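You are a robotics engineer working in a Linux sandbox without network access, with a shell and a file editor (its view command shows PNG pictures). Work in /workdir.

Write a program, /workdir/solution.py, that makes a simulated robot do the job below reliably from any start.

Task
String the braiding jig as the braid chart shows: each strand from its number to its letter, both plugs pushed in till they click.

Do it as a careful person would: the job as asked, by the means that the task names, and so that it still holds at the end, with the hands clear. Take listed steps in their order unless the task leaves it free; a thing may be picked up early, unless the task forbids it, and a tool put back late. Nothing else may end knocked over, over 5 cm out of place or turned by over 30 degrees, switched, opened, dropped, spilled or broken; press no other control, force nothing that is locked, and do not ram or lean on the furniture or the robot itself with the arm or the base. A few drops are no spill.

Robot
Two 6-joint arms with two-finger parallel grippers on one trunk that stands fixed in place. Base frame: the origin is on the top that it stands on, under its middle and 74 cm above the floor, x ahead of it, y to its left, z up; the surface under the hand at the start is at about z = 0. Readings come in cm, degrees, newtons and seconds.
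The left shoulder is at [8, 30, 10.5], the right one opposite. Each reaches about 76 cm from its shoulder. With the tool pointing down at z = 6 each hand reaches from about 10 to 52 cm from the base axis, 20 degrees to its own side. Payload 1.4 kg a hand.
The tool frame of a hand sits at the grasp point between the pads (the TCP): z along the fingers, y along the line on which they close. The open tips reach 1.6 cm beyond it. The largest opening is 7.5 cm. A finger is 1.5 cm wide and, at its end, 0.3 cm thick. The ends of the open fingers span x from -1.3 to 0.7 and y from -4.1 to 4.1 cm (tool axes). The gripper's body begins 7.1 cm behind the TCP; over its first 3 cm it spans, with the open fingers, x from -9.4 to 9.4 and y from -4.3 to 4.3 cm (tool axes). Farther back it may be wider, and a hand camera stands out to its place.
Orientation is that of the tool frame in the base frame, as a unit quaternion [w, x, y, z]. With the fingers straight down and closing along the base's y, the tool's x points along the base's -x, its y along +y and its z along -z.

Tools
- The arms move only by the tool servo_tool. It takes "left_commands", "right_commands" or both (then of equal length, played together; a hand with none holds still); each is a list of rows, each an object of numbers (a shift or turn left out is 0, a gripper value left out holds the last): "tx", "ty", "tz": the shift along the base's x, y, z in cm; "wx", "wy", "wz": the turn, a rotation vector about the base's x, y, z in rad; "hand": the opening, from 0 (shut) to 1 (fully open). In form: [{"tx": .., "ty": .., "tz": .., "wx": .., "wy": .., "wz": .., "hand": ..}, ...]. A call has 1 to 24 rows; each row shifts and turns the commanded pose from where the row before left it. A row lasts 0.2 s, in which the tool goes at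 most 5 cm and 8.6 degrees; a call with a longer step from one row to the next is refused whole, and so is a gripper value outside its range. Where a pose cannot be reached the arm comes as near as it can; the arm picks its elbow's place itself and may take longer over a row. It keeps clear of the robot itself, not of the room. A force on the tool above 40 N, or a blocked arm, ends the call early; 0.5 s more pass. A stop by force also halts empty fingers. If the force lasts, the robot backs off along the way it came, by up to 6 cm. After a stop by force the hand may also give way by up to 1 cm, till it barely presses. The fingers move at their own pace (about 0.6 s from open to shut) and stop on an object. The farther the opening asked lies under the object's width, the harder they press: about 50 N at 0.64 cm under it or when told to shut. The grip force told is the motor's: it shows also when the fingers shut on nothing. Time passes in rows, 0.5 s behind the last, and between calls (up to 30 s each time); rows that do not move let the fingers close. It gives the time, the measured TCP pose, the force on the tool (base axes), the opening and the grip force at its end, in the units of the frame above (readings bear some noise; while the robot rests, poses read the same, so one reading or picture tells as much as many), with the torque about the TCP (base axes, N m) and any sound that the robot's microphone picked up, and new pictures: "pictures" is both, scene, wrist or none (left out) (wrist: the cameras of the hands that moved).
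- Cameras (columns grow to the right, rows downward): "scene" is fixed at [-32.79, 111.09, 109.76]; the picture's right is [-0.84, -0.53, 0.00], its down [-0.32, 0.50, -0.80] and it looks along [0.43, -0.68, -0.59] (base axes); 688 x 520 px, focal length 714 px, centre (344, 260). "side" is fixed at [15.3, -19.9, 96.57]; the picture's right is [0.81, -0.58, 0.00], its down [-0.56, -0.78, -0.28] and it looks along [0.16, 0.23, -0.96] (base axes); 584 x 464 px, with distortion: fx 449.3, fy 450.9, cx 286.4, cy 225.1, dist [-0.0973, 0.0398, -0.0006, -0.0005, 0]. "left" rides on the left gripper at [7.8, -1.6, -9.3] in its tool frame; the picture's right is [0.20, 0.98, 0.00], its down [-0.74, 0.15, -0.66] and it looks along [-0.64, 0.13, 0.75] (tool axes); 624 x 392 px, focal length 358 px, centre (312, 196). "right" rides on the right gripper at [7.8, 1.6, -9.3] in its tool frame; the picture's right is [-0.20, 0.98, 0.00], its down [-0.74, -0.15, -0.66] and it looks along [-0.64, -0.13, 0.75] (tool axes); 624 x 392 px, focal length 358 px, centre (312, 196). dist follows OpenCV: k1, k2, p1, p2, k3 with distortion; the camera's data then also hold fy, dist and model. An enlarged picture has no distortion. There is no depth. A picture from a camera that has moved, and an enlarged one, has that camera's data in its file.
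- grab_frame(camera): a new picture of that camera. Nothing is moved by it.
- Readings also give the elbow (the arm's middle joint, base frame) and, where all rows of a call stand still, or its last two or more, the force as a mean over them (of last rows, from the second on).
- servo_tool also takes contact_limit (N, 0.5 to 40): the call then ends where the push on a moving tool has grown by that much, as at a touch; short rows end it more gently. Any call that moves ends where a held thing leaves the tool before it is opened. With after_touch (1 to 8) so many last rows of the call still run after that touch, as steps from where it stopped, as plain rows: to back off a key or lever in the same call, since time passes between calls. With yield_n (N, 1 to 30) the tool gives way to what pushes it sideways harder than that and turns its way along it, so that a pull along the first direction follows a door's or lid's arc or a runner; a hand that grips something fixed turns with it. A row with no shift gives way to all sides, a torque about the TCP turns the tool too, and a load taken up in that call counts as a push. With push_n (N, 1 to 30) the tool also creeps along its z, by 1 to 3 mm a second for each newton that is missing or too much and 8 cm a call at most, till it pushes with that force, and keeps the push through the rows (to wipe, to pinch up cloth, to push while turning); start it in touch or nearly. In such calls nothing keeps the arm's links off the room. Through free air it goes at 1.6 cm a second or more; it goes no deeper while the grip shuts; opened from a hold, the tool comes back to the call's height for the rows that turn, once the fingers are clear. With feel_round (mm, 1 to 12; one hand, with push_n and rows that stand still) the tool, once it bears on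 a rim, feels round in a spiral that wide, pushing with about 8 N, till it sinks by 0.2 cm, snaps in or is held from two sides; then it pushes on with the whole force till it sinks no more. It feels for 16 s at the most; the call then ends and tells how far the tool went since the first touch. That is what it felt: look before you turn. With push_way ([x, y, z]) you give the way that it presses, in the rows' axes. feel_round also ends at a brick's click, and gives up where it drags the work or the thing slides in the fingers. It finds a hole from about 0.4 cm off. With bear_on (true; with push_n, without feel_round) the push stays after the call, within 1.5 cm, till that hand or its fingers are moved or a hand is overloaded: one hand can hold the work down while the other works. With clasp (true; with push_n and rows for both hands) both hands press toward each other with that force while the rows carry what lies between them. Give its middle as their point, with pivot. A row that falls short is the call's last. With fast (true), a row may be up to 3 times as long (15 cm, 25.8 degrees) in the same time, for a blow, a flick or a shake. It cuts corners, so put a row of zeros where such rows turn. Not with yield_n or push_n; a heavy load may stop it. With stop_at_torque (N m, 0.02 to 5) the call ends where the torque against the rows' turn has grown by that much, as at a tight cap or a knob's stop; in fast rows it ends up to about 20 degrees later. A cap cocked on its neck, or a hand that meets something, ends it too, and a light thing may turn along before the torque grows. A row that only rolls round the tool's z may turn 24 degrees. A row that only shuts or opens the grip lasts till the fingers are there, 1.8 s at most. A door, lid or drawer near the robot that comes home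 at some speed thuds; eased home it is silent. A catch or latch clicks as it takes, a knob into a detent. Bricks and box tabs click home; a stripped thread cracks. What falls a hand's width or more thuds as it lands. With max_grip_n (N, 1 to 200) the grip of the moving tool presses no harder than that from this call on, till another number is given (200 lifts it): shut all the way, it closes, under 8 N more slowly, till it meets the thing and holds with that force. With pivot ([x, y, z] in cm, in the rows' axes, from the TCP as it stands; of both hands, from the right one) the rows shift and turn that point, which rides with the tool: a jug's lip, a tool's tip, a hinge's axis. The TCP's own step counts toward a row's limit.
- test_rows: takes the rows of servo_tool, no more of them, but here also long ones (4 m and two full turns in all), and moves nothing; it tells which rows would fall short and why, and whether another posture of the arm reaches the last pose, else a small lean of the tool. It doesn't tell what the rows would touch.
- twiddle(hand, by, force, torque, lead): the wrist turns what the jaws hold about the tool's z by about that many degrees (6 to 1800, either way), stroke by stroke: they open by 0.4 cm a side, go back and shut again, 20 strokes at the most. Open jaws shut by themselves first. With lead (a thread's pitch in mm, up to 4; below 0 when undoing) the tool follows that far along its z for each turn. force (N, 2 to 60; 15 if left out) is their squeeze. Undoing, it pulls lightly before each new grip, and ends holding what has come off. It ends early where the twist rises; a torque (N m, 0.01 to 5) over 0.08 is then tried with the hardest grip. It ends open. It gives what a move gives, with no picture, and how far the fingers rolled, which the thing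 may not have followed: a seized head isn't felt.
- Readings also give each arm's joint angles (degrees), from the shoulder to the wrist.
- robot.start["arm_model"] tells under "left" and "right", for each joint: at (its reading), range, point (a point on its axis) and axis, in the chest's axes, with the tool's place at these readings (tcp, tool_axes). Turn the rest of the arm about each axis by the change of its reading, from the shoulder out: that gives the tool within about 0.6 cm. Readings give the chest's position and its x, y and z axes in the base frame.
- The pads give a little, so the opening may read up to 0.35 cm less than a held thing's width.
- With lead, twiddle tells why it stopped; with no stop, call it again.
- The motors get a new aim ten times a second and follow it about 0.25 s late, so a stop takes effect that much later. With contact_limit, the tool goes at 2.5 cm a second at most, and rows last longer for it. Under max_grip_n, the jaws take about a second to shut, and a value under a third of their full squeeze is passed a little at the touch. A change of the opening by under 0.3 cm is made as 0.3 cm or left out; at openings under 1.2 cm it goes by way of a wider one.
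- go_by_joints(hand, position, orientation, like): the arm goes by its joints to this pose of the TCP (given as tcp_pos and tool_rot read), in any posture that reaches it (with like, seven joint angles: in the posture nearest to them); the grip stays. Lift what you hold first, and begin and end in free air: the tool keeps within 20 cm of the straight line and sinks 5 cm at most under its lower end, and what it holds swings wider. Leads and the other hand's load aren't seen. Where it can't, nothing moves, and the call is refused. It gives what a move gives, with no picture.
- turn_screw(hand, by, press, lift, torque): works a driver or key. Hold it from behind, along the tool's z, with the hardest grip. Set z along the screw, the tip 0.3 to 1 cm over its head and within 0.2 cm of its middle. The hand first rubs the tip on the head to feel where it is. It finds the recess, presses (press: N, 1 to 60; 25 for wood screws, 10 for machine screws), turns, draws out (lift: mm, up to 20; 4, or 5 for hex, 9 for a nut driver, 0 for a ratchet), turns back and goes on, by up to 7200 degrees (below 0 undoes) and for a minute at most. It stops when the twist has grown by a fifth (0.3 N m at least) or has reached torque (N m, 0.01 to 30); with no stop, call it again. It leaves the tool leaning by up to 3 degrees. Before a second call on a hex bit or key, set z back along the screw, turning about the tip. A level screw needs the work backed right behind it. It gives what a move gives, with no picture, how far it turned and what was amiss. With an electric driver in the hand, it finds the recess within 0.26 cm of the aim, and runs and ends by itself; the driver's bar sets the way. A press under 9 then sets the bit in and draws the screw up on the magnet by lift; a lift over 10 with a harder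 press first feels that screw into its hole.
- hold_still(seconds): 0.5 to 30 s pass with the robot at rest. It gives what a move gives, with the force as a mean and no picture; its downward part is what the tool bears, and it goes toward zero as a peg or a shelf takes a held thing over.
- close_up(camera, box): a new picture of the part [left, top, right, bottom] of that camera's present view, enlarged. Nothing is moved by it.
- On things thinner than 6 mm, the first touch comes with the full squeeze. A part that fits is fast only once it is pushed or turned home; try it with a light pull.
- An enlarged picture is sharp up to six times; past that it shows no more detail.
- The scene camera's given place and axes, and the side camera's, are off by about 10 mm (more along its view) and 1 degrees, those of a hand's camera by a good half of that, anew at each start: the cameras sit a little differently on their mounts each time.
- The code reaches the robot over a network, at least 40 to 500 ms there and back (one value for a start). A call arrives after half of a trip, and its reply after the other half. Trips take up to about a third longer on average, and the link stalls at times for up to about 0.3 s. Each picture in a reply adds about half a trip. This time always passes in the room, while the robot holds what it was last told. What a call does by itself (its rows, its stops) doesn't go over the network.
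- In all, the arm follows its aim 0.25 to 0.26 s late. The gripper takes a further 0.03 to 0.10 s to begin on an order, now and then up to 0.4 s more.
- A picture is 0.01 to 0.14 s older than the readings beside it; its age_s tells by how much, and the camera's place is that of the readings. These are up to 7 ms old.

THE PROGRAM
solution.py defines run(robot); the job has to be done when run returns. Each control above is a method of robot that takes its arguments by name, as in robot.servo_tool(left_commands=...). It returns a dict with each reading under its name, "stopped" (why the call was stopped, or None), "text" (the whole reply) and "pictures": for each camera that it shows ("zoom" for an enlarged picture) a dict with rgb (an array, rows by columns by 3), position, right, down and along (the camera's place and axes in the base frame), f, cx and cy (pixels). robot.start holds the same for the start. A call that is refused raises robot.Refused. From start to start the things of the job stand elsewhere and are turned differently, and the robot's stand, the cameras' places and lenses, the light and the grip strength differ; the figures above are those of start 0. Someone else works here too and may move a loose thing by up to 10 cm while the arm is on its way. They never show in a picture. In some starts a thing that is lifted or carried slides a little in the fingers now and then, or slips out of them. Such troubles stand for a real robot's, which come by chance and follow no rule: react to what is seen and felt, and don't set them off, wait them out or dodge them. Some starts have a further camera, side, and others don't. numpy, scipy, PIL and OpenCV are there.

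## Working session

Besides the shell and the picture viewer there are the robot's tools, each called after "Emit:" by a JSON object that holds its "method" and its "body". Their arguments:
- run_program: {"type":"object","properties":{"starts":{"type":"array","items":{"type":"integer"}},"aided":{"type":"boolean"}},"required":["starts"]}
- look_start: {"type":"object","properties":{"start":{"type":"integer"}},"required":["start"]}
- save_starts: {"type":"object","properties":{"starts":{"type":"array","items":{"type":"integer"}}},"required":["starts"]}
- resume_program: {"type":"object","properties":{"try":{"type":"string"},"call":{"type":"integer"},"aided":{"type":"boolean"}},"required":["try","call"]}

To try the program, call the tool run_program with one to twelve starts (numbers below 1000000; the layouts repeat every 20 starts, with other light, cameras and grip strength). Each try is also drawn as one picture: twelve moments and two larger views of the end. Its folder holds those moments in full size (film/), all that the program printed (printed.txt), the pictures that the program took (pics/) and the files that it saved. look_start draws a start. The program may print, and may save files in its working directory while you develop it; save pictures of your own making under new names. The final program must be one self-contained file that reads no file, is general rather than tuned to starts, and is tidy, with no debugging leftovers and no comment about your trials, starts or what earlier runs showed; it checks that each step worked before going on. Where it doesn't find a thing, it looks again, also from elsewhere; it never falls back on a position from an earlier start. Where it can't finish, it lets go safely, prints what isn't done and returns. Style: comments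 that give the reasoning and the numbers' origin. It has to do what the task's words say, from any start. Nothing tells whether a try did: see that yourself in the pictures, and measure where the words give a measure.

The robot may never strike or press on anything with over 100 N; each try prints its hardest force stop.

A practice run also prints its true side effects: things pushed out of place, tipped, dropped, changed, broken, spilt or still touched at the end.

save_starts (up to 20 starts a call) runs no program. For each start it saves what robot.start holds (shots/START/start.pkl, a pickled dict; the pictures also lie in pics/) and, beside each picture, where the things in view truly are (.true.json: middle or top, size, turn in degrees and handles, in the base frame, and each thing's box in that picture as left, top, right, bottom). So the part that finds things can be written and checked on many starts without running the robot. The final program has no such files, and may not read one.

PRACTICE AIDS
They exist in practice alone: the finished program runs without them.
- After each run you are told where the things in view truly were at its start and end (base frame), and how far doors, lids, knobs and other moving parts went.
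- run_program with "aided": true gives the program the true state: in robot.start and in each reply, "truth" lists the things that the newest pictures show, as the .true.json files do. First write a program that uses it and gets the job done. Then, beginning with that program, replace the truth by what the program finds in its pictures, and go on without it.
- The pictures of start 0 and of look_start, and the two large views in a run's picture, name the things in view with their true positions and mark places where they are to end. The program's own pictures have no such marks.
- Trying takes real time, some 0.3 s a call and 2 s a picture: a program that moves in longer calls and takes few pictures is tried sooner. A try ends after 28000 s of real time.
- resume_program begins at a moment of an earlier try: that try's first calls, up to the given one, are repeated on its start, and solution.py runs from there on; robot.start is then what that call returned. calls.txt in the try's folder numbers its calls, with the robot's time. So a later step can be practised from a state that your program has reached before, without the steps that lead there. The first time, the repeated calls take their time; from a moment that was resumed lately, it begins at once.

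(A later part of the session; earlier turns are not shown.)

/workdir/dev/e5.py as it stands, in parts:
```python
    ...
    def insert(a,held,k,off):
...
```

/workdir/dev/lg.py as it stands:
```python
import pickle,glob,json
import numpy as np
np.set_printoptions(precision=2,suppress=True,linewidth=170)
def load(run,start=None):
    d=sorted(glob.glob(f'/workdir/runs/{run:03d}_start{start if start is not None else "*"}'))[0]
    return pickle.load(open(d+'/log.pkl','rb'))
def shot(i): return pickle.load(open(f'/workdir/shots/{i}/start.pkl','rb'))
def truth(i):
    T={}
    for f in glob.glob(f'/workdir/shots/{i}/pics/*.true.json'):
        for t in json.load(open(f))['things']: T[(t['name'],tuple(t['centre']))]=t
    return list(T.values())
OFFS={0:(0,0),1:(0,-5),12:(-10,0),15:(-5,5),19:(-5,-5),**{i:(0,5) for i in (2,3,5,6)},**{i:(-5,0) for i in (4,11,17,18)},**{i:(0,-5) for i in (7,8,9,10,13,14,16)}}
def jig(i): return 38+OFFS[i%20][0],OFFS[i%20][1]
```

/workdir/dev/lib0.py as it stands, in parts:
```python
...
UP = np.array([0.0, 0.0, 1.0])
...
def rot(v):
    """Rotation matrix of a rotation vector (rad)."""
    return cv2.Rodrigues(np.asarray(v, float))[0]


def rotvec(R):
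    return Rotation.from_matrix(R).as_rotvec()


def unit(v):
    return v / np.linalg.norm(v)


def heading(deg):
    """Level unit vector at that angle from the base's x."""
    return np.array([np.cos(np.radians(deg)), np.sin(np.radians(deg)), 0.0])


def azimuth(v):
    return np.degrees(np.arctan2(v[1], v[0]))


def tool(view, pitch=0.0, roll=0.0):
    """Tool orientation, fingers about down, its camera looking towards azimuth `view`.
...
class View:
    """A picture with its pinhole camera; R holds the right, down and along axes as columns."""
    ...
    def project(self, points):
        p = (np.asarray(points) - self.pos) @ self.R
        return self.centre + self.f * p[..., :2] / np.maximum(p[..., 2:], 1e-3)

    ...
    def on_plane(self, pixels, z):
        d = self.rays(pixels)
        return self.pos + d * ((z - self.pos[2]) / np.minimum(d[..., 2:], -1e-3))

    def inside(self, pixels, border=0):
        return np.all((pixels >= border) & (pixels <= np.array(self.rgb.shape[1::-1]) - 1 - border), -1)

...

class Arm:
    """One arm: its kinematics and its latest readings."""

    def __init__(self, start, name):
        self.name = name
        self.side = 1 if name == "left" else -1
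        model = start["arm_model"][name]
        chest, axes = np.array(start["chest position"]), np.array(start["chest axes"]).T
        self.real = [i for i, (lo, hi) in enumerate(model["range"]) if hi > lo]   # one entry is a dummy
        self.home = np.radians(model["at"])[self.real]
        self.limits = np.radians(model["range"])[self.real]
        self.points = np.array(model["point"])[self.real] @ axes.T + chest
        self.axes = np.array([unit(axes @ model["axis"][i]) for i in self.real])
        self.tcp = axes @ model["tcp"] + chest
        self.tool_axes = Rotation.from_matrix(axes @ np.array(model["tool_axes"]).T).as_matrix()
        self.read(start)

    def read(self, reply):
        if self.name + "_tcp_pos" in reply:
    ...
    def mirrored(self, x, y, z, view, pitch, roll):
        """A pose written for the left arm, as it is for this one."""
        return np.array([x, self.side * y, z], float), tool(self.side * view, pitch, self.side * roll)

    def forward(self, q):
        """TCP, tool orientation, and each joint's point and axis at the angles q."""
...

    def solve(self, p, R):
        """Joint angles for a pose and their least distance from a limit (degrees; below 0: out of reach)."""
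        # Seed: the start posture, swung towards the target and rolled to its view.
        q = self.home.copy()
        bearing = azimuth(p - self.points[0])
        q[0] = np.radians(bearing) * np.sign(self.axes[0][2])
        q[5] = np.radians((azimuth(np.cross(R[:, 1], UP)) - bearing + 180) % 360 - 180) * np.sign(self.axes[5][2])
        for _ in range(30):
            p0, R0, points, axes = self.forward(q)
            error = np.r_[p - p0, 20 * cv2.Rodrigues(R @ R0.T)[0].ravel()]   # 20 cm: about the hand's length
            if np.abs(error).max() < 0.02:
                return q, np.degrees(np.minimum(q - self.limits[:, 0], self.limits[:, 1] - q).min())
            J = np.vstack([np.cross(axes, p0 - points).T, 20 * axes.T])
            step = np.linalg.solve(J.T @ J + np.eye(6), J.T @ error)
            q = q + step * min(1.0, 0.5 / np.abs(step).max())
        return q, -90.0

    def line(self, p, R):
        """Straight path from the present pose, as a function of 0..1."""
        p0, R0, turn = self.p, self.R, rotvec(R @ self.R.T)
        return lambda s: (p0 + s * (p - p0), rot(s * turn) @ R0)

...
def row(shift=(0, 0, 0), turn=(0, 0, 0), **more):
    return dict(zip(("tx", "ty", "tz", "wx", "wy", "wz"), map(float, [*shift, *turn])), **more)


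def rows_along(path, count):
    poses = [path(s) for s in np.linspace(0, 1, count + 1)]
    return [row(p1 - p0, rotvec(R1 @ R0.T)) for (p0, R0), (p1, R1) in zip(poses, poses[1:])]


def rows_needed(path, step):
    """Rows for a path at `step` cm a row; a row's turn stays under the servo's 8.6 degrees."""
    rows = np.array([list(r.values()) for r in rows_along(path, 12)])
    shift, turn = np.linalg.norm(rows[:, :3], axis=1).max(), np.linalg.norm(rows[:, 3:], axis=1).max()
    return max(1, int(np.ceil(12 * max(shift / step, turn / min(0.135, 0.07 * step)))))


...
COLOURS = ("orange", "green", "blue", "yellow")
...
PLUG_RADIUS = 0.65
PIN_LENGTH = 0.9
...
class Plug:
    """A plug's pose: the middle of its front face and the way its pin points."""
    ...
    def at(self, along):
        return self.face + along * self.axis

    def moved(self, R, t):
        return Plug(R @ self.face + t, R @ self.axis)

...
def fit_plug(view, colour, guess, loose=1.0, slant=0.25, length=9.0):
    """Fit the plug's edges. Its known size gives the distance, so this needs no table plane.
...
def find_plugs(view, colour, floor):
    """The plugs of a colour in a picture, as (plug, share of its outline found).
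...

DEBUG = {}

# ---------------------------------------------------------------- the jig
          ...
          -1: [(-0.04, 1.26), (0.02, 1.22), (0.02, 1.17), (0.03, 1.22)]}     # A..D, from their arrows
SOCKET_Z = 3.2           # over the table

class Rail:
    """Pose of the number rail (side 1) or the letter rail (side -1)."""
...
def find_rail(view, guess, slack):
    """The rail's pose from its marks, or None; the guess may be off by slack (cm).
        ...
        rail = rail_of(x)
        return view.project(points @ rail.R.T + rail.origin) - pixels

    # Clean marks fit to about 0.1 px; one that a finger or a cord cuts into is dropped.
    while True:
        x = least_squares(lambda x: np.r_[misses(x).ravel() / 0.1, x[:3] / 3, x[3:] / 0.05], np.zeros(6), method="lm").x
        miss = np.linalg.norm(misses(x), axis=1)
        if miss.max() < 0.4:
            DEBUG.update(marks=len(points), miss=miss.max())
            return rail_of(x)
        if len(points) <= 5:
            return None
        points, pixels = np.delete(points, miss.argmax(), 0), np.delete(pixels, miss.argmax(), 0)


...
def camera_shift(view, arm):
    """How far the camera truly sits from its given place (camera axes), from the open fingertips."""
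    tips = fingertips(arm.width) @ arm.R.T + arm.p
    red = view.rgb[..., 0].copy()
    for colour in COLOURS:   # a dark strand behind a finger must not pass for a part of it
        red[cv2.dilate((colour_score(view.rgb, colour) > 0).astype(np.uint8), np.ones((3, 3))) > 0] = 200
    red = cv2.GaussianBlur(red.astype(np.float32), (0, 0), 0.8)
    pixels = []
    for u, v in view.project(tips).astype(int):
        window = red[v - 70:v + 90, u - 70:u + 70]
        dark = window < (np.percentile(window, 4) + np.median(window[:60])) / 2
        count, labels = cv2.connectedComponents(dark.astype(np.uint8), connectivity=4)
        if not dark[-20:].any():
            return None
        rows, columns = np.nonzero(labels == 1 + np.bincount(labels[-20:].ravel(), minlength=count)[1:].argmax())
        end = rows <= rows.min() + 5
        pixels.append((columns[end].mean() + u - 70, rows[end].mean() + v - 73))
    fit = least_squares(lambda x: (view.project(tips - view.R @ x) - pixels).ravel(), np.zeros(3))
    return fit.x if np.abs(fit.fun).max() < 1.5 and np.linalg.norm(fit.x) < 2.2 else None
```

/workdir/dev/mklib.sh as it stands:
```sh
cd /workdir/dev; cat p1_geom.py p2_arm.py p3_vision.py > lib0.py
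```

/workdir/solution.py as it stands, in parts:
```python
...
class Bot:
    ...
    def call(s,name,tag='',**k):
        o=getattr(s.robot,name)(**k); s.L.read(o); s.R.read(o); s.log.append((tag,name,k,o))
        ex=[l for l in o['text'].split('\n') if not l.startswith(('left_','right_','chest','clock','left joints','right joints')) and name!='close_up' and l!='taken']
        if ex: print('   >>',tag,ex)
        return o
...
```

View /workdir/tmp/m.png

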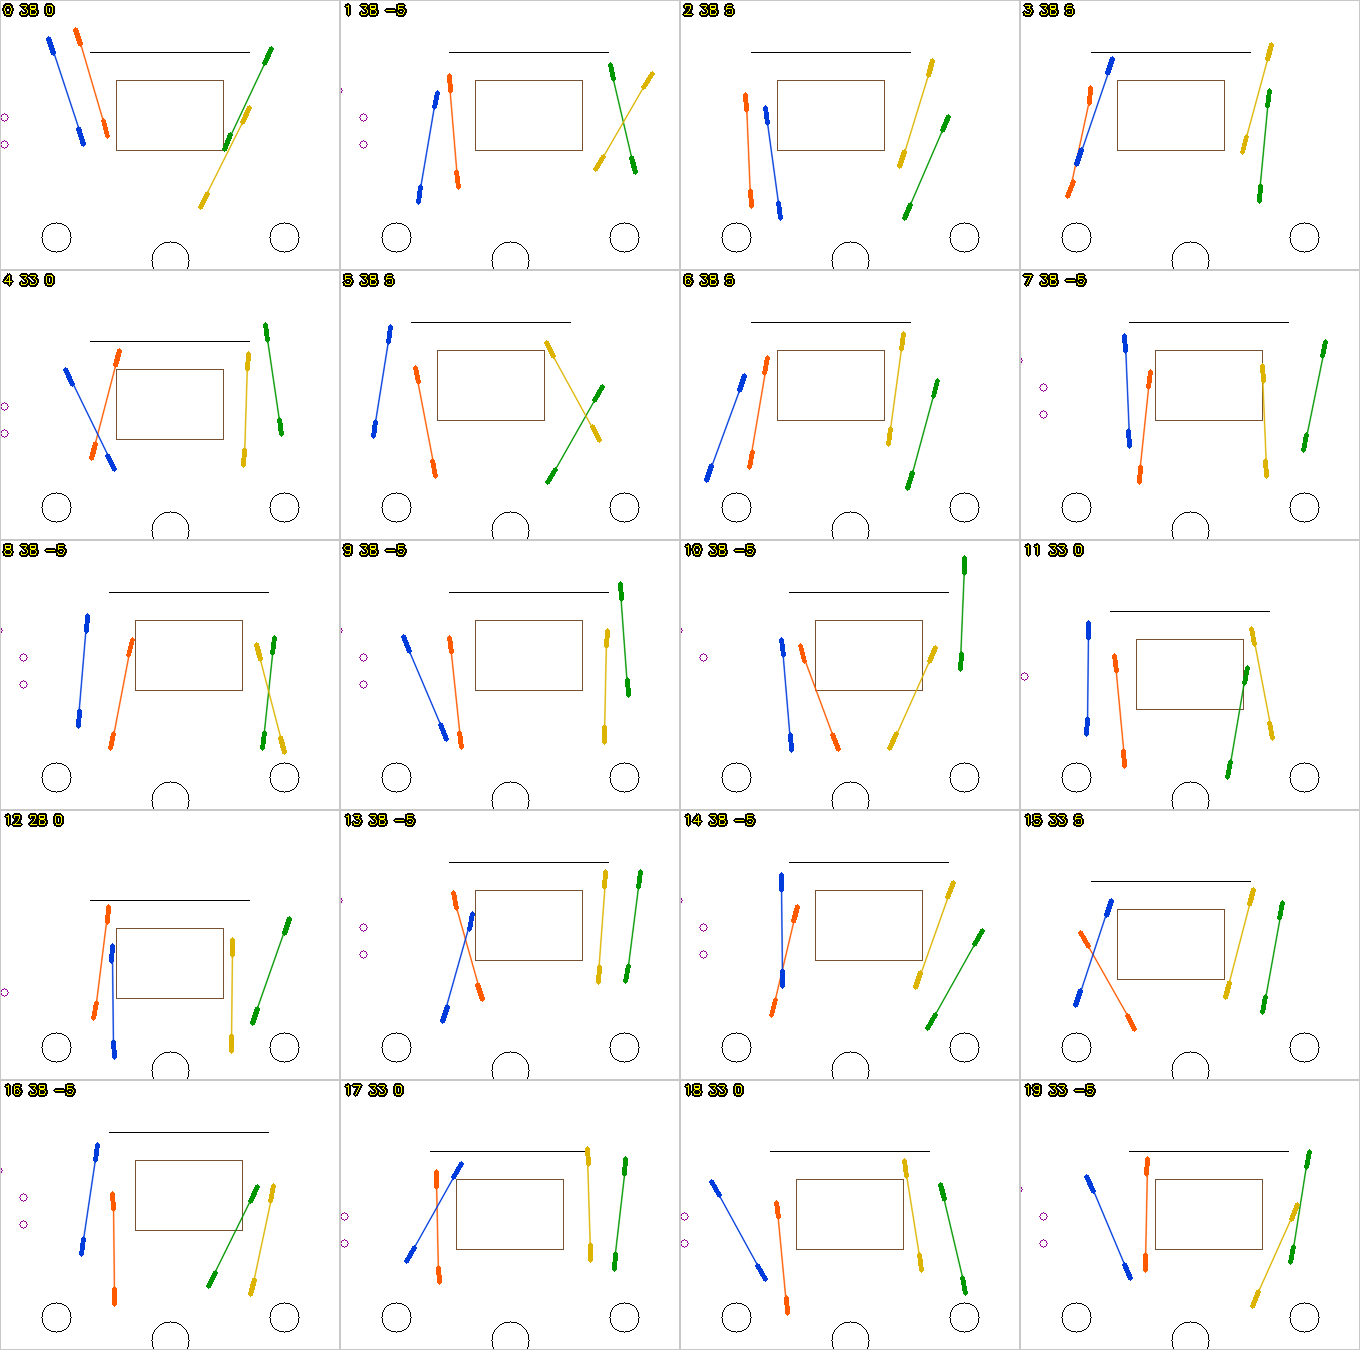

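```bash
cd /workdir/dev; cat > t_reach.py <<'E'
from dbg import *
a=Arm(shot(0),'left'); print(np.degrees(a.limits).T, a.points)
for z in (2,8,13,18,24,28,32,36):
    s=f'z{z:3d} '
    for r in (10,13,16,20,25,30,35,40,45,50,55):
        ok=[]
        for lean in range(-40,75,5):
            p=a.points[0]*[1,1,0]+r*heading(-30)+[0,0,z]
            if a.solve(p,tool(-30,lean))[1]>4: ok.append(lean)
        s+=f' r{r}:{ok[0]}..{ok[-1]}' if ok else f' r{r}:-'
    print(s)
E
python t_reach.py; grep -rh "out of reach\|would meet\|fell short\|short" ../runs/*/printed.txt | cut -c1-300 | sort | uniq | head -12; python -c "
from lg import *
import glob
for d in sorted(glob.glob('/workdir/runs/*/log.pkl')):
    for tag,name,k,o in pickle.load(open(d,'rb')):
        if name=='test_rows': print(o['text'][:400], {a:b for a,b in o.items() if a!='text'}); 
        if o.get('stopped'): print('STOP',o['stopped'])
        if 'heard' in o: print('HEARD',o['heard'])
" | sort | uniq | cut -c1-700 | head -20
```

```text
[[-148.  -88.    2.  -88.    2. -118.]
 [ 173.  118.  175.   88.  178.  118.]] [[ 6.02 30.01  6.43]
 [ 8.02 29.99 10.52]
 [19.3  29.9  34.39]
 [44.51 29.69 35.24]
 [48.33 29.66 27.77]
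 [44.32 29.66 24.31]]
z  2  r10:-40..35 r13:-40..40 r16:-40..50 r20:-40..50 r25:-30..55 r30:-25..60 r35:-15..70 r40:-10..70 r45:0..70 r50:10..70 r55:20..70
z  8  r10:-35..40 r13:-30..50 r16:-25..55 r20:-25..65 r25:-20..65 r30:-10..70 r35:-5..70 r40:0..70 r45:5..70 r50:15..70 r55:25..70
z 13  r10:0..50 r13:-5..55 r16:-5..60 r20:-10..70 r25:-5..70 r30:0..70 r35:0..70 r40:5..70 r45:15..70 r50:20..70 r55:30..70
z 18  r10:25..60 r13:15..65 r16:10..70 r20:10..70 r25:5..70 r30:10..70 r35:10..70 r40:15..70 r45:20..70 r50:30..70 r55:40..70
z 24  r10:45..70 r13:35..70 r16:30..70 r20:25..70 r25:20..70 r30:20..70 r35:25..70 r40:25..70 r45:30..70 r50:40..70 r55:45..70
z 28  r10:50..70 r13:45..70 r16:40..70 r20:35..70 r25:30..70 r30:30..70 r35:30..70 r40:35..70 r45:40..70 r50:45..70 r55:55..70
z 32  r10:60..70 r13:50..70 r16:45..70 r20:45..70 r25:40..70 r30:40..70 r35:40..70 r40:40..70 r45:45..70 r50:55..70 r55:60..70
z 36  r10:65..70 r13:60..70 r16:55..70 r20:50..70 r25:45..70 r30:45..70 r35:45..70 r40:50..70 r45:55..70 r50:60..70 r55:65..70
   >> centre ["left hand out of reach, approached as far as the arm can: row 1 (row 1: the arm would meet the robot's body; short by 0.4 cm and 0.0 degrees)"]
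   >> hover ["left hand out of reach, approached as far as the arm can: row 1 (row 1: the arm would meet the robot's body; short by 0.7 cm and 0.0 degrees)"]
   >> hover ["left hand out of reach, approached as far as the arm can: row 4 (row 4: the arm would meet the robot's body; short by 0.6 cm and 1.0 degrees)"]
   >> own ['left hand out of reach, approached as far as the arm can: row 6 (row 6: joint 4 at its end (1 is at the shoulder); short by 0.3 cm and 2.0 degrees)']
   >> own ['right hand out of reach, approached as far as the arm can: row 6 (row 6: joint 4 at its end (1 is at the shoulder); short by 0.4 cm and 2.0 degrees)']
   >> rail3 ['left hand out of reach, approached as far as the arm can: row 3 (row 3: the arm would meet the other arm; short by 1.8 cm and 3.0 degrees)']
   >> rail3 ['left hand out of reach, approached as far as the arm can: row 3 (row 3: the arm would meet the other arm; short by 1.9 cm and 3.0 degrees)']
   >> rail3 ['left hand out of reach, approached as far as the arm can: row 3 (row 3: the arm would meet the other arm; short by 2.0 cm and 3.0 degrees)']
   >> rail3 ['left hand out of reach, approached as far as the arm can: row 3 (row 3: the arm would meet the other arm; short by 2.1 cm and 3.0 degrees)', 'stops so far: 1']
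   >> rail3 ['left hand out of reach, approached as far as the arm can: row 3 (row 3: the arm would meet the other arm; short by 2.1 cm and 3.0 degrees)']
   >> rail3 ['left hand out of reach, approached as far as the arm can: row 3 (row 3: the arm would meet the other arm; short by 2.3 cm and 4.0 degrees)', 'hardest press of base, trunk or arm so far: 43 N', 'stops so far: 1']
   >> rail4 ['left hand out of reach, approached as far as the arm can: row 1 (row 1: the arm would meet the other arm; short by 1.5 cm and 7.0 degrees)']
HEARD snap
STOP stopped in row 6 (left hand): the force on the tool changed by as much as was asked; the commanded pose now lies on the row's line, as far along as the tool got
STOP stopped in row 8 (left hand): the force on the tool changed by as much as was asked; the commanded pose now lies on the row's line, as far along as the tool got
STOP stopped in row 9 (right hand): the arm was blocked (forearm on something outside); the commanded pose is now the measured one
STOP stopped in row 9 (right hand): the force on the tool changed by as much as was asked; the commanded pose now lies on the row's line, as far along as the tool got
```

```bash
cd /workdir/dev; python - <<'E'
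s=open('p2_arm.py').read()
s=s.replace('''class Arm:
    """One arm''','''# Both from the readings of slow moves and pushes: how far friction keeps each joint behind its
# command, and how stiffly the motors hold it (N m a rad).
JOINT_LAG = np.radians([0.3, 0.8, 0.55, 0.5, 0.45, 0.5])
JOINT_STIFFNESS = np.array([80.0, 80.0, 80.0, 10.0, 10.0, 10.0])


class Arm:
    """One arm''')
s=s.replace('''        self.read(start)

''','''        self.lead = np.zeros(6)   # by how much the command runs ahead of each joint
        self.read(start)

''',1)
s=s.replace('''    def solve(self, p, R):''','''    def jacobian(self, q, offset=np.zeros(3)):
        """Shift (cm) of the TCP plus offset, and turn of the tool, for a rad of each joint."""
        p, _, points, axes = self.forward(q)
        return np.vstack([np.cross(axes, p + offset - points).T, axes.T])

    def solve(self, p, R):''')
s=s.replace('''    def line(self, p, R):''','''    def leaning(self, p, R):
        """R, leant outward as little as needed to reach p: high up or far out the wrist cannot point down."""
        across = np.cross(unit((p - self.points[0]) * [1, 1, 0]), UP)
        choices = [rot(across * np.radians(lean)) @ R for lean in range(0, 80, 5)]
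        return next((choice for choice in choices if self.solve(p, choice)[1] > 4), R)

    def take_up(self, path):
        """The row that takes up the joints' lag for a path, so that the tool ends where the path does."""
        (p0, R0), (p1, R1) = path(0.9), path(1.0)
        J = self.jacobian(self.solve(p1, R1)[0])
        turns = np.linalg.solve(J, 10 * np.r_[p1 - p0, rotvec(R1 @ R0.T)])
        lead = np.where(np.abs(turns) > 0.002, JOINT_LAG * np.sign(turns), self.lead)
        change = J @ lead - self.jacobian(self.q) @ self.lead
        self.lead = lead
        return row(change[:3], change[3:])

    def spring(self, point, force):
        """The shift and turn of the command that make the soft joints press with that force at a point."""
        torques = self.jacobian(self.q, point - self.p)[:3].T @ force / 100
        return self.jacobian(self.q) @ (torques / JOINT_STIFFNESS)

    def line(self, p, R):''')
s=s.replace('''            p0, R0, points, axes = self.forward(q)
            error''','''            p0, R0, points, axes = self.forward(q)
            error''')
open('p2_arm.py','w').write(s)
s=open('p3_vision.py').read()
s=s.replace("SOCKET_Z = 3.2 ","SOCKET_Z = 3.3 ").replace("DEBUG = {}\n","DEBUG = {}  #DBG\n").replace("miss=miss.max())\n","miss=miss.max())  #DBG\n")
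s=s.replace('''        window = red[v - 70:v + 90, u - 70:u + 70]
''','''        if not view.inside(np.array([u, v]), 70):
            return None
        window = red[v - 70:v + 90, u - 70:u + 70]
''')
open('p3_vision.py','w').write(s)
E
cat > p4_body.py <<'E'


# ---------------------------------------------------------------- moving and looking

class Setback(Exception):
    """A step did not work. The job then lets go, looks afresh and tries again."""


TRAVEL_Z = 12.5   # the fingertips then pass 6 cm over the rails


class Body:
    """The robot's two arms and their cameras."""

    def __init__(self, robot):
        self.robot = robot
        self.arms = [Arm(robot.start, "left"), Arm(robot.start, "right")]
        self.shifts = {arm: [] for arm in self.arms}   # measurements of each camera's true place
        self.pictures = {}
        self.keep_pictures(robot.start)

    def other(self, arm):
        return self.arms[arm is self.arms[0]]

    def keep_pictures(self, reply):
        for arm in self.arms:
            if arm.name in reply.get("pictures", {}):
                self.pictures[arm] = reply["pictures"][arm.name]
                shift = camera_shift(View(self.pictures[arm]), arm) if arm.width > 7 else None
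                if shift is not None:
                    self.shifts[arm].append(shift)

    def view(self, arm, picture=None):
        """The hand's latest picture (or the one given), with the camera put in its true place."""
        view = View(picture or self.pictures[arm])
        if self.shifts[arm]:
            view.pos += view.R @ np.median(self.shifts[arm], axis=0)
        return view

    def enlarged(self, arm, point, half):
        """An enlarged picture of `half` pixels either side of a point."""
        view = self.view(arm)
        size = np.array(view.rgb.shape[1::-1])
        reach = half * size / size[0]
        middle = np.clip(view.project(point), reach, size - reach)
        box = [int(edge) for edge in np.r_[middle - reach, middle + reach]]
        return self.view(arm, self.robot.close_up(camera=arm.name, box=box)["pictures"]["zoom"])

    def servo(self, rows, look=False, **options):
        """Play rows ({arm: list}), 24 to a call."""
        count = len(next(iter(rows.values())))
        for first in range(0, count, 24):
            pictures = {"pictures": "wrist"} if look and first + 24 >= count else {}
            reply = self.robot.servo_tool(**{arm.name + "_commands": r[first:first + 24] for arm, r in rows.items()},
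                                          **options, **pictures)
            for arm in self.arms:
                arm.read(reply)
            self.keep_pictures(reply)
            if reply["stopped"] or "out of reach" in reply["text"]:   # the command is set back to the tool
                for arm in rows:
                    arm.lead = np.zeros(6)
                break
        return reply

    def follow(self, paths, step=3.0, hand=None, look=False):
        """Go along paths ({arm: path}) through free air, `step` cm a row."""
        count = max(rows_needed(path, step) for path in paths.values())
        grip = {} if hand is None else {"hand": hand}
        rows = {arm: [{**arm.take_up(path), **grip}, *rows_along(path, count), row()] for arm, path in paths.items()}
        reply = self.servo(rows, look)
        for arm, path in paths.items():
            note("  ", arm.name[0], "to", path(1.0)[0], "err", arm.p - path(1.0)[0], np.degrees(rotvec(arm.R @ path(1.0)[1].T)), level=2)  #DBG
            if reply["stopped"] or np.linalg.norm(arm.p - path(1.0)[0]) > 3:
                raise Setback(f"the {arm.name} hand did not get there: {reply['stopped'] or 'out of reach'}")

    def line(self, arm, p, R, **options):
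        self.follow({arm: arm.line(p, R)}, **options)

    def swing(self, arm, p, R, **options):
        self.follow({arm: arm.swing(p, R)}, **options)

    def rise(self, arm, **options):
        """Up to the height for travel: the first part along the fingers, which may stand round something."""
        if arm.p[2] < TRAVEL_Z - 4:
            p = arm.p - 3.5 * arm.R[:, 2]
            self.line(arm, p, arm.leaning(p, arm.R), step=1.2, **options)
        if arm.p[2] < TRAVEL_Z - 2:
            p = np.r_[arm.p[:2], TRAVEL_Z]
            self.line(arm, p, arm.leaning(p, arm.R), step=2.0, **options)

    def park(self, arm):
        """Out of the other hand's way, with the hand's long side along x."""
        p, R = arm.mirrored(27, 30, 14, 0, 10, 0)
        if np.linalg.norm(arm.p - p) > 2:
            self.rise(arm)
            self.swing(arm, p, R, hand=1.0)
E
cat > p5_job.py <<'E'


# ---------------------------------------------------------------- the job

RAIL_GAP = 22.6          # between the rails' inner faces
BOARD = (9.2, 13.8)      # half of the jig's length and width
BOARD_TOP = 1.3
GRIP_BACK = 1.5          # the fingers hold a plug this far behind its face, which leaves 0.8 cm to the rail
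GRIP_DEPTH = 0.95        # the TCP over the axis of a plug, when the fingertips touch what it lies on
NARROW = 0.35            # an opening of 2.6 cm: round a plug, but clear of its neighbours

# Poses (x, y, z, view, pitch, roll; left arm) from which a hand's camera sees its half of the table.
SURVEY = [(26, 21, 16, -25, 20, 0), (22, 20, 13, -45, -10, 0), (30, 18, 15, -95, 10, 20),
          (27, 19, 14, -122, 27, 9), (31, 22, 13, -125, -10, 0), (27, 28, 13, -134, -9, -4)]


class Grasp:
    """A way to take a plug. Upright: the pin points to the camera's side, as plugging in needs it."""

    def __init__(self, arm, upright, pitch, roll):
        self.arm, self.upright, self.pitch, self.roll = arm, upright, pitch, roll

    def pose(self, plug, height=0.0):
        R = tool(azimuth(-plug.axis if self.upright else plug.axis), self.pitch, self.roll)
        return plug.at(-GRIP_BACK) - GRIP_DEPTH * R[:, 2] + height * UP, R


class Job(Body):
    def __init__(self, robot):
        super().__init__(robot)
        self.rails = {}      # arm: its rail, as its own camera places it
        self.chart = {}      # colour: {arm: socket}
        self.seated = set()  # (colour, arm)
        self.seen = {colour: [] for colour in COLOURS}

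    # ---- finding things

    def middle(self):
        return np.mean([rail.origin - RAIL_GAP / 2 * arm.side * np.array([0, 1, 0]) for arm, rail in self.rails.items()], 0)

    def plugs_in(self, view, colour):
        """The loose plugs of a colour that a picture shows, each with its distance from the camera."""
        middle = self.middle()

        def floor(pixels):
            points, raised = view.on_plane(pixels, PLUG_RADIUS), view.on_plane(pixels, PLUG_RADIUS + BOARD_TOP)
            on_board = np.all(np.abs(raised - middle)[:, :2] < BOARD, axis=1)
            points[on_board] = raised[on_board]
            # Not in the chart, which stands 16 cm behind the jig's middle, nor among the beads beside it.
            x, y = (points - middle)[:, :2].T
            points[(x > 15) | (np.abs(y) > 41) | (np.linalg.norm(points - view.pos, axis=1) > 50)] = np.nan
            return points

        taken = [self.rails[arm].socket(self.chart[colour][arm]) for arm in self.arms if (colour, arm) in self.seated]
        return [(plug, np.linalg.norm(plug.face - view.pos)) for plug, _ in find_plugs(view, colour, floor)
                if all(np.linalg.norm((plug.at(-1.5) - socket)[:2]) > 4.5 for socket in taken)]

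    def survey(self):
        pictures = [(arm, self.pictures[arm]) for arm in self.arms]
        for pose in SURVEY:
            self.follow({arm: arm.swing(*arm.mirrored(*pose)) for arm in self.arms}, hand=1.0, look=True)
            pictures += [(arm, self.pictures[arm]) for arm in self.arms]
        return [(arm, self.view(arm, picture)) for arm, picture in pictures]

    def find_rails(self, views):
        for arm, view in views:
            if arm not in self.rails:
                rail = find_rail(view, Rail(arm.side, [34, arm.side * RAIL_GAP / 2, SOCKET_Z]), 8)
                if rail is not None:
                    self.rails[arm] = rail
        for arm in self.arms:
            middle = self.middle()
            self.rails[arm] = Rail(arm.side, self.rails[arm].origin if arm in self.rails else middle + [0, arm.side * RAIL_GAP / 2, 0])

    # ---- taking a plug

    def reaches(self, arm, poses):
        """Whether the robot itself says that the hand gets through these poses."""
        rows, p0, R0 = [], arm.p, arm.R
        for p, R in poses:
            rows.append(row(p - p0, rotvec(R @ R0.T)))
            p0, R0 = p, R
        reply = self.robot.test_rows(**{arm.name + "_commands": rows})
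        note("test", reply["text"][:300], level=2)  #DBG
        return "short" not in reply["text"]

    def plan_grasp(self, plug, arm, upright):
        for pitch, roll in ((0, 0), (-15, 0), (15, 0), (-30, 0), (0, 12), (0, -12), (15, 12), (15, -12), (30, 0)):
            grasp = Grasp(arm, upright, pitch, roll)
            if all(arm.solve(*grasp.pose(plug, height))[1] > 3 for height in (0, 3)) and self.clear_of_base(grasp, plug):
                return grasp
        return None

    def clear_of_base(self, grasp, plug):
        p, R = grasp.pose(plug)
        body = p - 12 * R[:, 2] + 5 * R[:, 0]
        return np.linalg.norm((body - grasp.arm.points[0])[:2]) > 10.5

    def pick(self, grasp, colour, plug):
        """Close in on a plug, looking again at each height, and grip it. Returns its pose in the hand."""
        arm = grasp.arm
        self.park(self.other(arm))
        self.rise(arm)
        p, R = grasp.pose(plug, 9)
        self.swing(arm, p, arm.leaning(p, R), hand=1.0, look=True)
        near = sorted((found for found, _ in self.plugs_in(self.view(arm), colour)), key=lambda q: np.linalg.norm(q.face - plug.face))
        note("first look", [(q.face - plug.face, round(azimuth(q.axis) - azimuth(plug.axis))) for q in near])  #DBG
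        if not near:
            raise Setback(f"the {colour} plug is not where it was seen")
        plug = near[0]
        for height in (4, 1.6):
            self.line(arm, *grasp.pose(plug, height), step=1.5, hand=NARROW, look=True)
            plug, share = fit_plug(self.view(arm), colour, plug, loose=0.7)
            note("hover", height, round(share, 2), arm.R.T @ (plug.face - arm.p), arm.R.T @ plug.axis)  #DBG
        p, R = grasp.pose(plug, -0.2)
        path = arm.line(p, R)
        reply = self.servo({arm: [arm.take_up(path), *rows_along(path, 8)]}, contact_limit=6, look=True)
        plug, share = fit_plug(self.view(arm), colour, plug, loose=0.5)
        held = plug.moved(arm.R.T, -arm.R.T @ arm.p)
        note("touch", bool(reply["stopped"]), round(share, 2), held.face, held.axis, arm.force)  #DBG
        self.servo({arm: [row(hand=0.0)]})
        note("width", arm.width)  #DBG
        if not 1.0 < arm.width < 1.45:
            raise Setback(f"the fingers did not close on the {colour} plug alone")
        return Plug(held.face * [1, 0, 1], held.axis * [1, 0, 1])

    def carry(self, arm, p, R, curved=False, **options):
        (self.swing if curved else self.line)(arm, p, R, **options)
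        if arm.width < 0.9:
            raise Setback("the plug slipped out of the fingers")

    def lay_tail(self, arm, held, k):
        """Lift the whole strand and set its free end down in front of the jig."""
        middle, socket = self.middle(), self.rails[arm].socket(k)
        spot = middle + [-14.5, -4 * arm.side, 0]
        way = unit((spot - socket) * [1, 1, 0])
        pitch = np.degrees(np.arcsin(-held.axis[2]))
        level = tool(azimuth(way), pitch)
        outward = (arm.p - arm.points[0]) * [1, 1, 0]
        p = arm.points[0] * [1, 1, 0] + unit(outward) * np.clip(np.linalg.norm(outward), 20, 30) + 29 * UP
        self.carry(arm, p, arm.leaning(p, tool(azimuth(outward))), curved=True, step=2.0)
        snap(self, "high")  #DBG
        p = (spot - 6 * way) * [1, 1, 0] + 31 * UP
        self.carry(arm, p, arm.leaning(p, level), curved=True, step=1.5)
        snap(self, "hang")  #DBG
        p = p - 11 * UP
        self.carry(arm, p, arm.leaning(p, level), step=1.5)
        snap(self, "land")  #DBG

    # ---- plugging in

    def measure_held(self, arm, colour, held):
        """The plug's pose in the hand, from an enlarged picture of its front: it may have slid."""
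        guess = held.moved(arm.R, arm.p)
        plug, share = fit_plug(self.enlarged(arm, guess.face, 60), colour, guess, loose=0.7, length=0.8)
        held = plug.moved(arm.R.T, -arm.R.T @ arm.p)
        note("held", round(share, 2), held.face, held.axis)  #DBG
        if share < 0.5:
            raise Setback(f"the {colour} plug does not show in the fingers")
        return held

    def aimed(self, arm, held, k, gap, height=0.0, roll=15):
        """The pose that puts the pin `gap` cm before socket k, along its axis."""
        rail = self.rails[arm]
        R = tool(azimuth(-rail.inward), np.degrees(np.arcsin(-held.axis[2])), arm.side * roll)
        R = rot(np.cross(R @ held.axis, rail.inward)) @ R
        return rail.socket(k) - gap * rail.inward + height * UP - R @ held.at(PIN_LENGTH), R

    def track_rail(self, arm):
        rail = find_rail(self.view(arm), self.rails[arm], 1.8)
        note("rail", None if rail is None else (DEBUG["marks"], rail.origin, np.degrees(rotvec(rail.R))))  #DBG
        if rail is not None:
            self.rails[arm] = rail
        return rail is not None

    def push_home(self, arm, held, gap):
        """Push the plug along its axis with a growing force. True when it clicks."""
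        way, R0 = self.rails[arm].inward, arm.R
        tip0 = held.moved(arm.R, arm.p).at(PIN_LENGTH)
        path = arm.line(arm.p + (gap + PIN_LENGTH) * way, R0)
        rows, wound, clicked = [arm.take_up(path), *rows_along(path, 6)], np.zeros(6), False
        for force in (4, 4, 4, 3, 3):
            tip = held.moved(arm.R, arm.p).at(PIN_LENGTH)
            upright = rotvec(R0 @ arm.R.T)   # undo, about the pin, what the hand has tilted
            step = arm.spring(tip, force * way) + np.r_[np.cross(upright, arm.p - tip), upright]
            wound += step
            reply = self.servo({arm: rows + [row(step[:3] / 4, step[3:] / 4)] * 4 + [row()] * 2})
            rows, clicked = [], "snap" in reply.get("heard", "")
            note("  push", held.moved(arm.R, arm.p).at(PIN_LENGTH) - tip0, np.degrees(rotvec(arm.R @ R0.T)), reply.get(arm.name + "_mean force"), reply.get("heard"))  #DBG
            if clicked or reply["stopped"]:
                break
        if not reply["stopped"]:
            self.servo({arm: [row(-wound[:3] / 6, -wound[3:] / 6)] * 6})
        return clicked

    def plug_in(self, arm, colour, held):
        k = self.chart[colour][arm]
        roll = next((r for r in (15, 22, 30) if arm.solve(*self.aimed(arm, held, k, -0.5, 4.5, r))[1] > 3), 30)
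        self.carry(arm, *self.aimed(arm, held, k, -0.5, 4.5, roll), step=1.5, look=True)
        self.track_rail(arm)
        held = self.measure_held(arm, colour, held)
        self.carry(arm, *self.aimed(arm, held, k, 2.2, 2.5, roll), step=1.0)
        for attempt in range(3):
            for gap, look in ((1.9, False), (1.2, True), (0.6, True)):
                self.carry(arm, *self.aimed(arm, held, k, gap, 0, roll), step=0.7, look=look)
                if look:
                    self.track_rail(arm)
                note(" gap", gap, self.rails[arm].R.T @ (held.moved(arm.R, arm.p).at(PIN_LENGTH) - self.rails[arm].socket(k)))  #DBG
            self.carry(arm, *self.aimed(arm, held, k, 0.1, 0, roll), step=0.3)
            note(" gap", 0.1, self.rails[arm].R.T @ (held.moved(arm.R, arm.p).at(PIN_LENGTH) - self.rails[arm].socket(k)))  #DBG
            if self.push_home(arm, held, 0.1):
                self.seated.add((colour, arm))
                self.servo({arm: [row(hand=NARROW)]})
                self.rise(arm)
                return
            self.carry(arm, *self.aimed(arm, held, k, 2.4, 0, roll), step=0.7, look=True)
            held = self.measure_held(arm, colour, held)
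        raise Setback(f"the {colour} plug did not click")

    # ---- a strand

    def string(self, colour, arm):
        plug = min((p for p, d in self.seen[colour]), key=lambda p: p.face[0])
        plug = min(((p, d) for p, d in self.seen[colour] if np.linalg.norm(p.face - plug.face) < 6), key=lambda t: t[1])[0]
        note("==", colour, plug.face, plug.axis)  #DBG
        held = self.pick(self.plan_grasp(plug, arm, True), colour, plug)
        self.rise(arm)
        self.lay_tail(arm, held, self.chart[colour][arm])
        self.plug_in(arm, colour, held)
        self.park(arm)
        snap(self, "one")  #DBG
        arm = self.other(arm)
        middle = self.middle()
        self.swing(arm, middle * [1, 1, 0] + [-13, 8 * arm.side, 14], tool(-90 * arm.side, 0, 0), hand=1.0, look=True)
        plug = self.plugs_in(self.view(arm), colour)[0][0]
        note("== second", plug.face - middle, azimuth(plug.axis))  #DBG
        held = self.pick(self.plan_grasp(plug, arm, True), colour, plug)
        self.rise(arm)
        self.plug_in(arm, colour, held)
        snap(self, "two")  #DBG

    def run(self):
        views = self.survey()
        self.find_rails(views)
        left, right = self.arms
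        self.chart = {c: {left: a, right: b} for c, a, b in (("orange", 0, 2), ("green", 1, 0), ("blue", 2, 3), ("yellow", 3, 1))}
        for colour in COLOURS:
            self.seen[colour] = [found for _, view in views for found in self.plugs_in(view, colour)]
        for colour, arm in (("orange", left), ("green", right), ("blue", left), ("yellow", right)):
            self.string(colour, arm)
        for arm in self.arms:
            self.park(arm)


def run(robot):
    robot = Logged(robot)  #DBG
    Job(robot).run()
E
cat > x_dev.py <<'E'


import pickle, traceback
np.set_printoptions(precision=2, suppress=True, linewidth=200, legacy='1.25')
NOTES = []; VERBOSE = 0; LOG = []
def note(*a, level=1):
    s = ' '.join(str(x) for x in a).replace('array', '')
    NOTES.append(f'[{len(LOG)}] ' + s)
    if level <= VERBOSE: print(s)
class Logged:
    def __init__(s, robot):
        s.robot = robot; s.start = robot.start; s.Refused = robot.Refused; LOG.append(('start', 'start', {}, robot.start))
    def __getattr__(s, name):
        def f(**k):
            o = getattr(s.robot, name)(**k); LOG.append(('', name, k, o))
            ex = [l for l in o['text'].split('\n') if not l.startswith(('left_', 'right_', 'chest', 'clock', 'left joints', 'right joints', 'heard: snap', 'stopped in row')) and name == 'servo_tool']
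            if ex: note('   >>', ex)
            return o
        return f
def snap(job, tag):
    if not SNAP: return
    o = job.robot.grab_frame(camera='scene')
    note('snap', tag, [a.p for a in job.arms], [(t['name'][0], t['centre'], round(t['yaw']), round(t['tilt'])) for t in o.get('truth', []) if 'cord plug' in t['name']])
SNAP = True
_run = run
def run(robot):
    try: _run(robot)
    except Exception: print(traceback.format_exc()[-700:])
    finally:
        pickle.dump(LOG, open('log.pkl', 'wb')); open('notes.txt', 'w').write('\n'.join(NOTES) + '\n')
E
cat > mk.sh <<'E'
cd /workdir/dev; cat p1_geom.py p2_arm.py p3_vision.py p4_body.py p5_job.py > lib0.py; cat lib0.py x_dev.py > ../solution.py; python -m pyflakes ../solution.py 2>/dev/null
E
sh mk.sh; python -c "import sys; sys.path.insert(0,'/workdir'); import solution; print('ok')"
```

```text
ok
```

Emit:
{"method": "run_program", "body": {"starts": [11,2], "aided": true}}

```text
start 11: the program ran to its end; ended at 128 s after 59 calls; force stops 0; side effects: strand orange a is still touched; strand orange is still touched; picture: runs/012_start11/film.png
truly, at the start (base frame, cm): orange strand middle [23.5, 19.0, 0.4]; orange cord plug middle [11.0, 17.3, 0.7], turned -85.0 degrees; orange cord plug middle [36.0, 19.6, 0.7], turned -85.0 degrees; green strand middle [20.3, -13.1, 0.4]; green cord plug middle [8.0, -10.3, 0.7], turned -100.0 degrees; green cord plug middle [32.8, -14.7, 0.7], turned -100.0 degrees; blue strand middle [31.9, 27.5, 0.4]; blue cord plug middle [19.4, 27.1, 0.7], turned -91.0 degrees; blue cord plug middle [44.5, 26.7, 0.7], turned -91.0 degrees; yellow strand middle [30.8, -19.5, 0.4]; yellow cord plug middle [18.3, -21.4, 0.7], turned -79.0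 degrees; yellow cord plug middle [43.0, -16.6, 0.7], turned -79.0 degrees; round bead middle [32.5, 43.5, 0.9], turned -73.0 degrees; hex bead middle [39.5, 50.5, 0.8], turned -39.0 degrees; braid chart middle [58.8, 2.2, 13.3], turned -89.0 degrees; bead leaflet middle [58.9, 61.5, 13.3], turned -90.0 degrees
truly, at the end (base frame, cm): orange strand middle [34.8, -0.2, 1.9]; orange cord plug middle [39.4, 8.5, 2.7], turned -178.0 degrees; orange cord plug middle [23.5, -2.0, 1.8], turned 91.0 degrees; green strand middle [20.3, -13.1, 0.4]; green cord plug middle [8.0, -10.3, 0.7], turned -100.0 degrees; green cord plug middle [32.8, -14.7, 0.7], turned -100.0 degrees; blue strand middle [31.9, 27.5, 0.4]; blue cord plug middle [19.4, 27.1, 0.7], turned -91.0 degrees; blue cord plug middle [44.5, 26.7, 0.7], turned -91.0 degrees; yellow strand middle [30.8, -19.5, 0.4]; yellow cord plug middle [18.3, -21.4, 0.7], turned -79.0 degrees; yellow cord plug middle [43.0, -16.6, 0.7], turned -79.0 degrees; braid chart middle [58.8, 2.2, 13.3], turned -89.0 degrees; round bead middle [32.5, 43.5, 0.9], turned -73.0 degrees; hex bead middle [25.5, 43.5, 0.8], turned -5.0 degrees; hex bead middle [39.5, 50.5, 0.8], turned -39.0 degrees
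Traceback (most recent call last):
  File "solution.py", line 900, in run
    try: _run(robot)
         ~~~~^^^^^^^
  File "solution.py", line 873, in run
    Job(robot).run()
    ~~~~~~~~~~~~~~^^
  File "solution.py", line 866, in run
    self.string(colour, arm)
    ~~~~~~~~~~~^^^^^^^^^^^^^
  File "solution.py", line 845, in string
    self.plug_in(arm, colour, held)
    ~~~~~~~~~~~~^^^^^^^^^^^^^^^^^^^
  File "solution.py", line 834, in plug_in
    raise Setback(f"the {colour} plug did not click")
<run_path>.Setback: the orange plug did not click

start 2: the program ran to its end; ended at 308 s after 144 calls; force stops 0; side effects: strand blue a is still touched; picture: runs/012_start2/film.png
truly, at the start (base frame, cm): orange strand middle [28.9, 27.2, 0.4]; orange cord plug middle [16.3, 26.1, 0.7], turned -87.0 degrees; orange cord plug middle [41.5, 27.3, 0.7], turned -87.0 degrees; green strand middle [24.1, -20.6, 0.4]; green cord plug middle [12.8, -15.2, 0.7], turned -113.0 degrees; green cord plug middle [35.9, -25.1, 0.7], turned -113.0 degrees; blue strand middle [25.5, 20.7, 0.4]; blue cord plug middle [13.1, 18.5, 0.7], turned -82.0 degrees; blue cord plug middle [38.1, 21.9, 0.7], turned -82.0 degrees; yellow strand middle [38.3, -18.0, 0.4]; yellow cord plug middle [26.5, -13.7, 0.7], turned -107.0 degrees; yellow cord plug middle [50.5, -21.2, 0.7], turned -107.0 degrees; round bead middle [37.5, 48.5, 0.9], turned -73.0 degrees; hex bead middle [30.5, 48.5, 0.8], turned -5.0 degrees; brass stopper middle [37.5, 55.5, 0.8], turned 90.0 degrees; hex bead middle [44.5, 55.5, 0.8], turned -39.0 degrees
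truly, at the end (base frame, cm): orange strand middle [41.0, 4.9, 2.4]; orange cord plug middle [43.5, 15.4, 3.3], turned -180.0 degrees; orange cord plug middle [35.5, -4.4, 3.2], turned -180.0 degrees; green strand middle [43.7, 6.0, 2.7]; green cord plug middle [43.5, -4.4, 3.3], turned -1.0 degrees; green cord plug middle [39.5, 15.4, 3.3], turned 1.0 degrees; blue strand middle [33.5, 1.7, 1.7]; blue cord plug middle [35.2, 13.1, 3.0], turned 178.0 degrees; blue cord plug middle [25.7, -7.1, 0.9], turned 129.0 degrees; yellow strand middle [38.3, -18.0, 0.4]; yellow cord plug middle [26.5, -13.7, 0.7], turned -108.0 degrees; yellow cord plug middle [50.5, -21.2, 0.7], turned -108.0 degrees; braid chart middle [63.7, 6.2, 13.3], turned -91.0 degrees; round bead middle [37.5, 48.5, 0.9], turned -73.0 degrees; hex bead middle [30.5, 48.5, 0.8], turned -5.0 degrees; brass stopper middle [37.5, 55.5, 0.8], turned 90.0 degrees
Traceback (most recent call last):
  File "solution.py", line 900, in run
    try: _run(robot)
         ~~~~^^^^^^^
  File "solution.py", line 873, in run
    Job(robot).run()
    ~~~~~~~~~~~~~~^^
  File "solution.py", line 866, in run
    self.string(colour, arm)
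    ~~~~~~~~~~~^^^^^^^^^^^^^
  File "solution.py", line 845, in string
    self.plug_in(arm, colour, held)
    ~~~~~~~~~~~~^^^^^^^^^^^^^^^^^^^
  File "solution.py", line 833, in plug_in
    held = self.measure_held(arm, colour, held)
  File "solution.py", line 775, in measure_held
    raise Setback(f"the {colour} plug does not show in the fingers")
<run_path>.Setback: the blue plug does not show in the fingers
```

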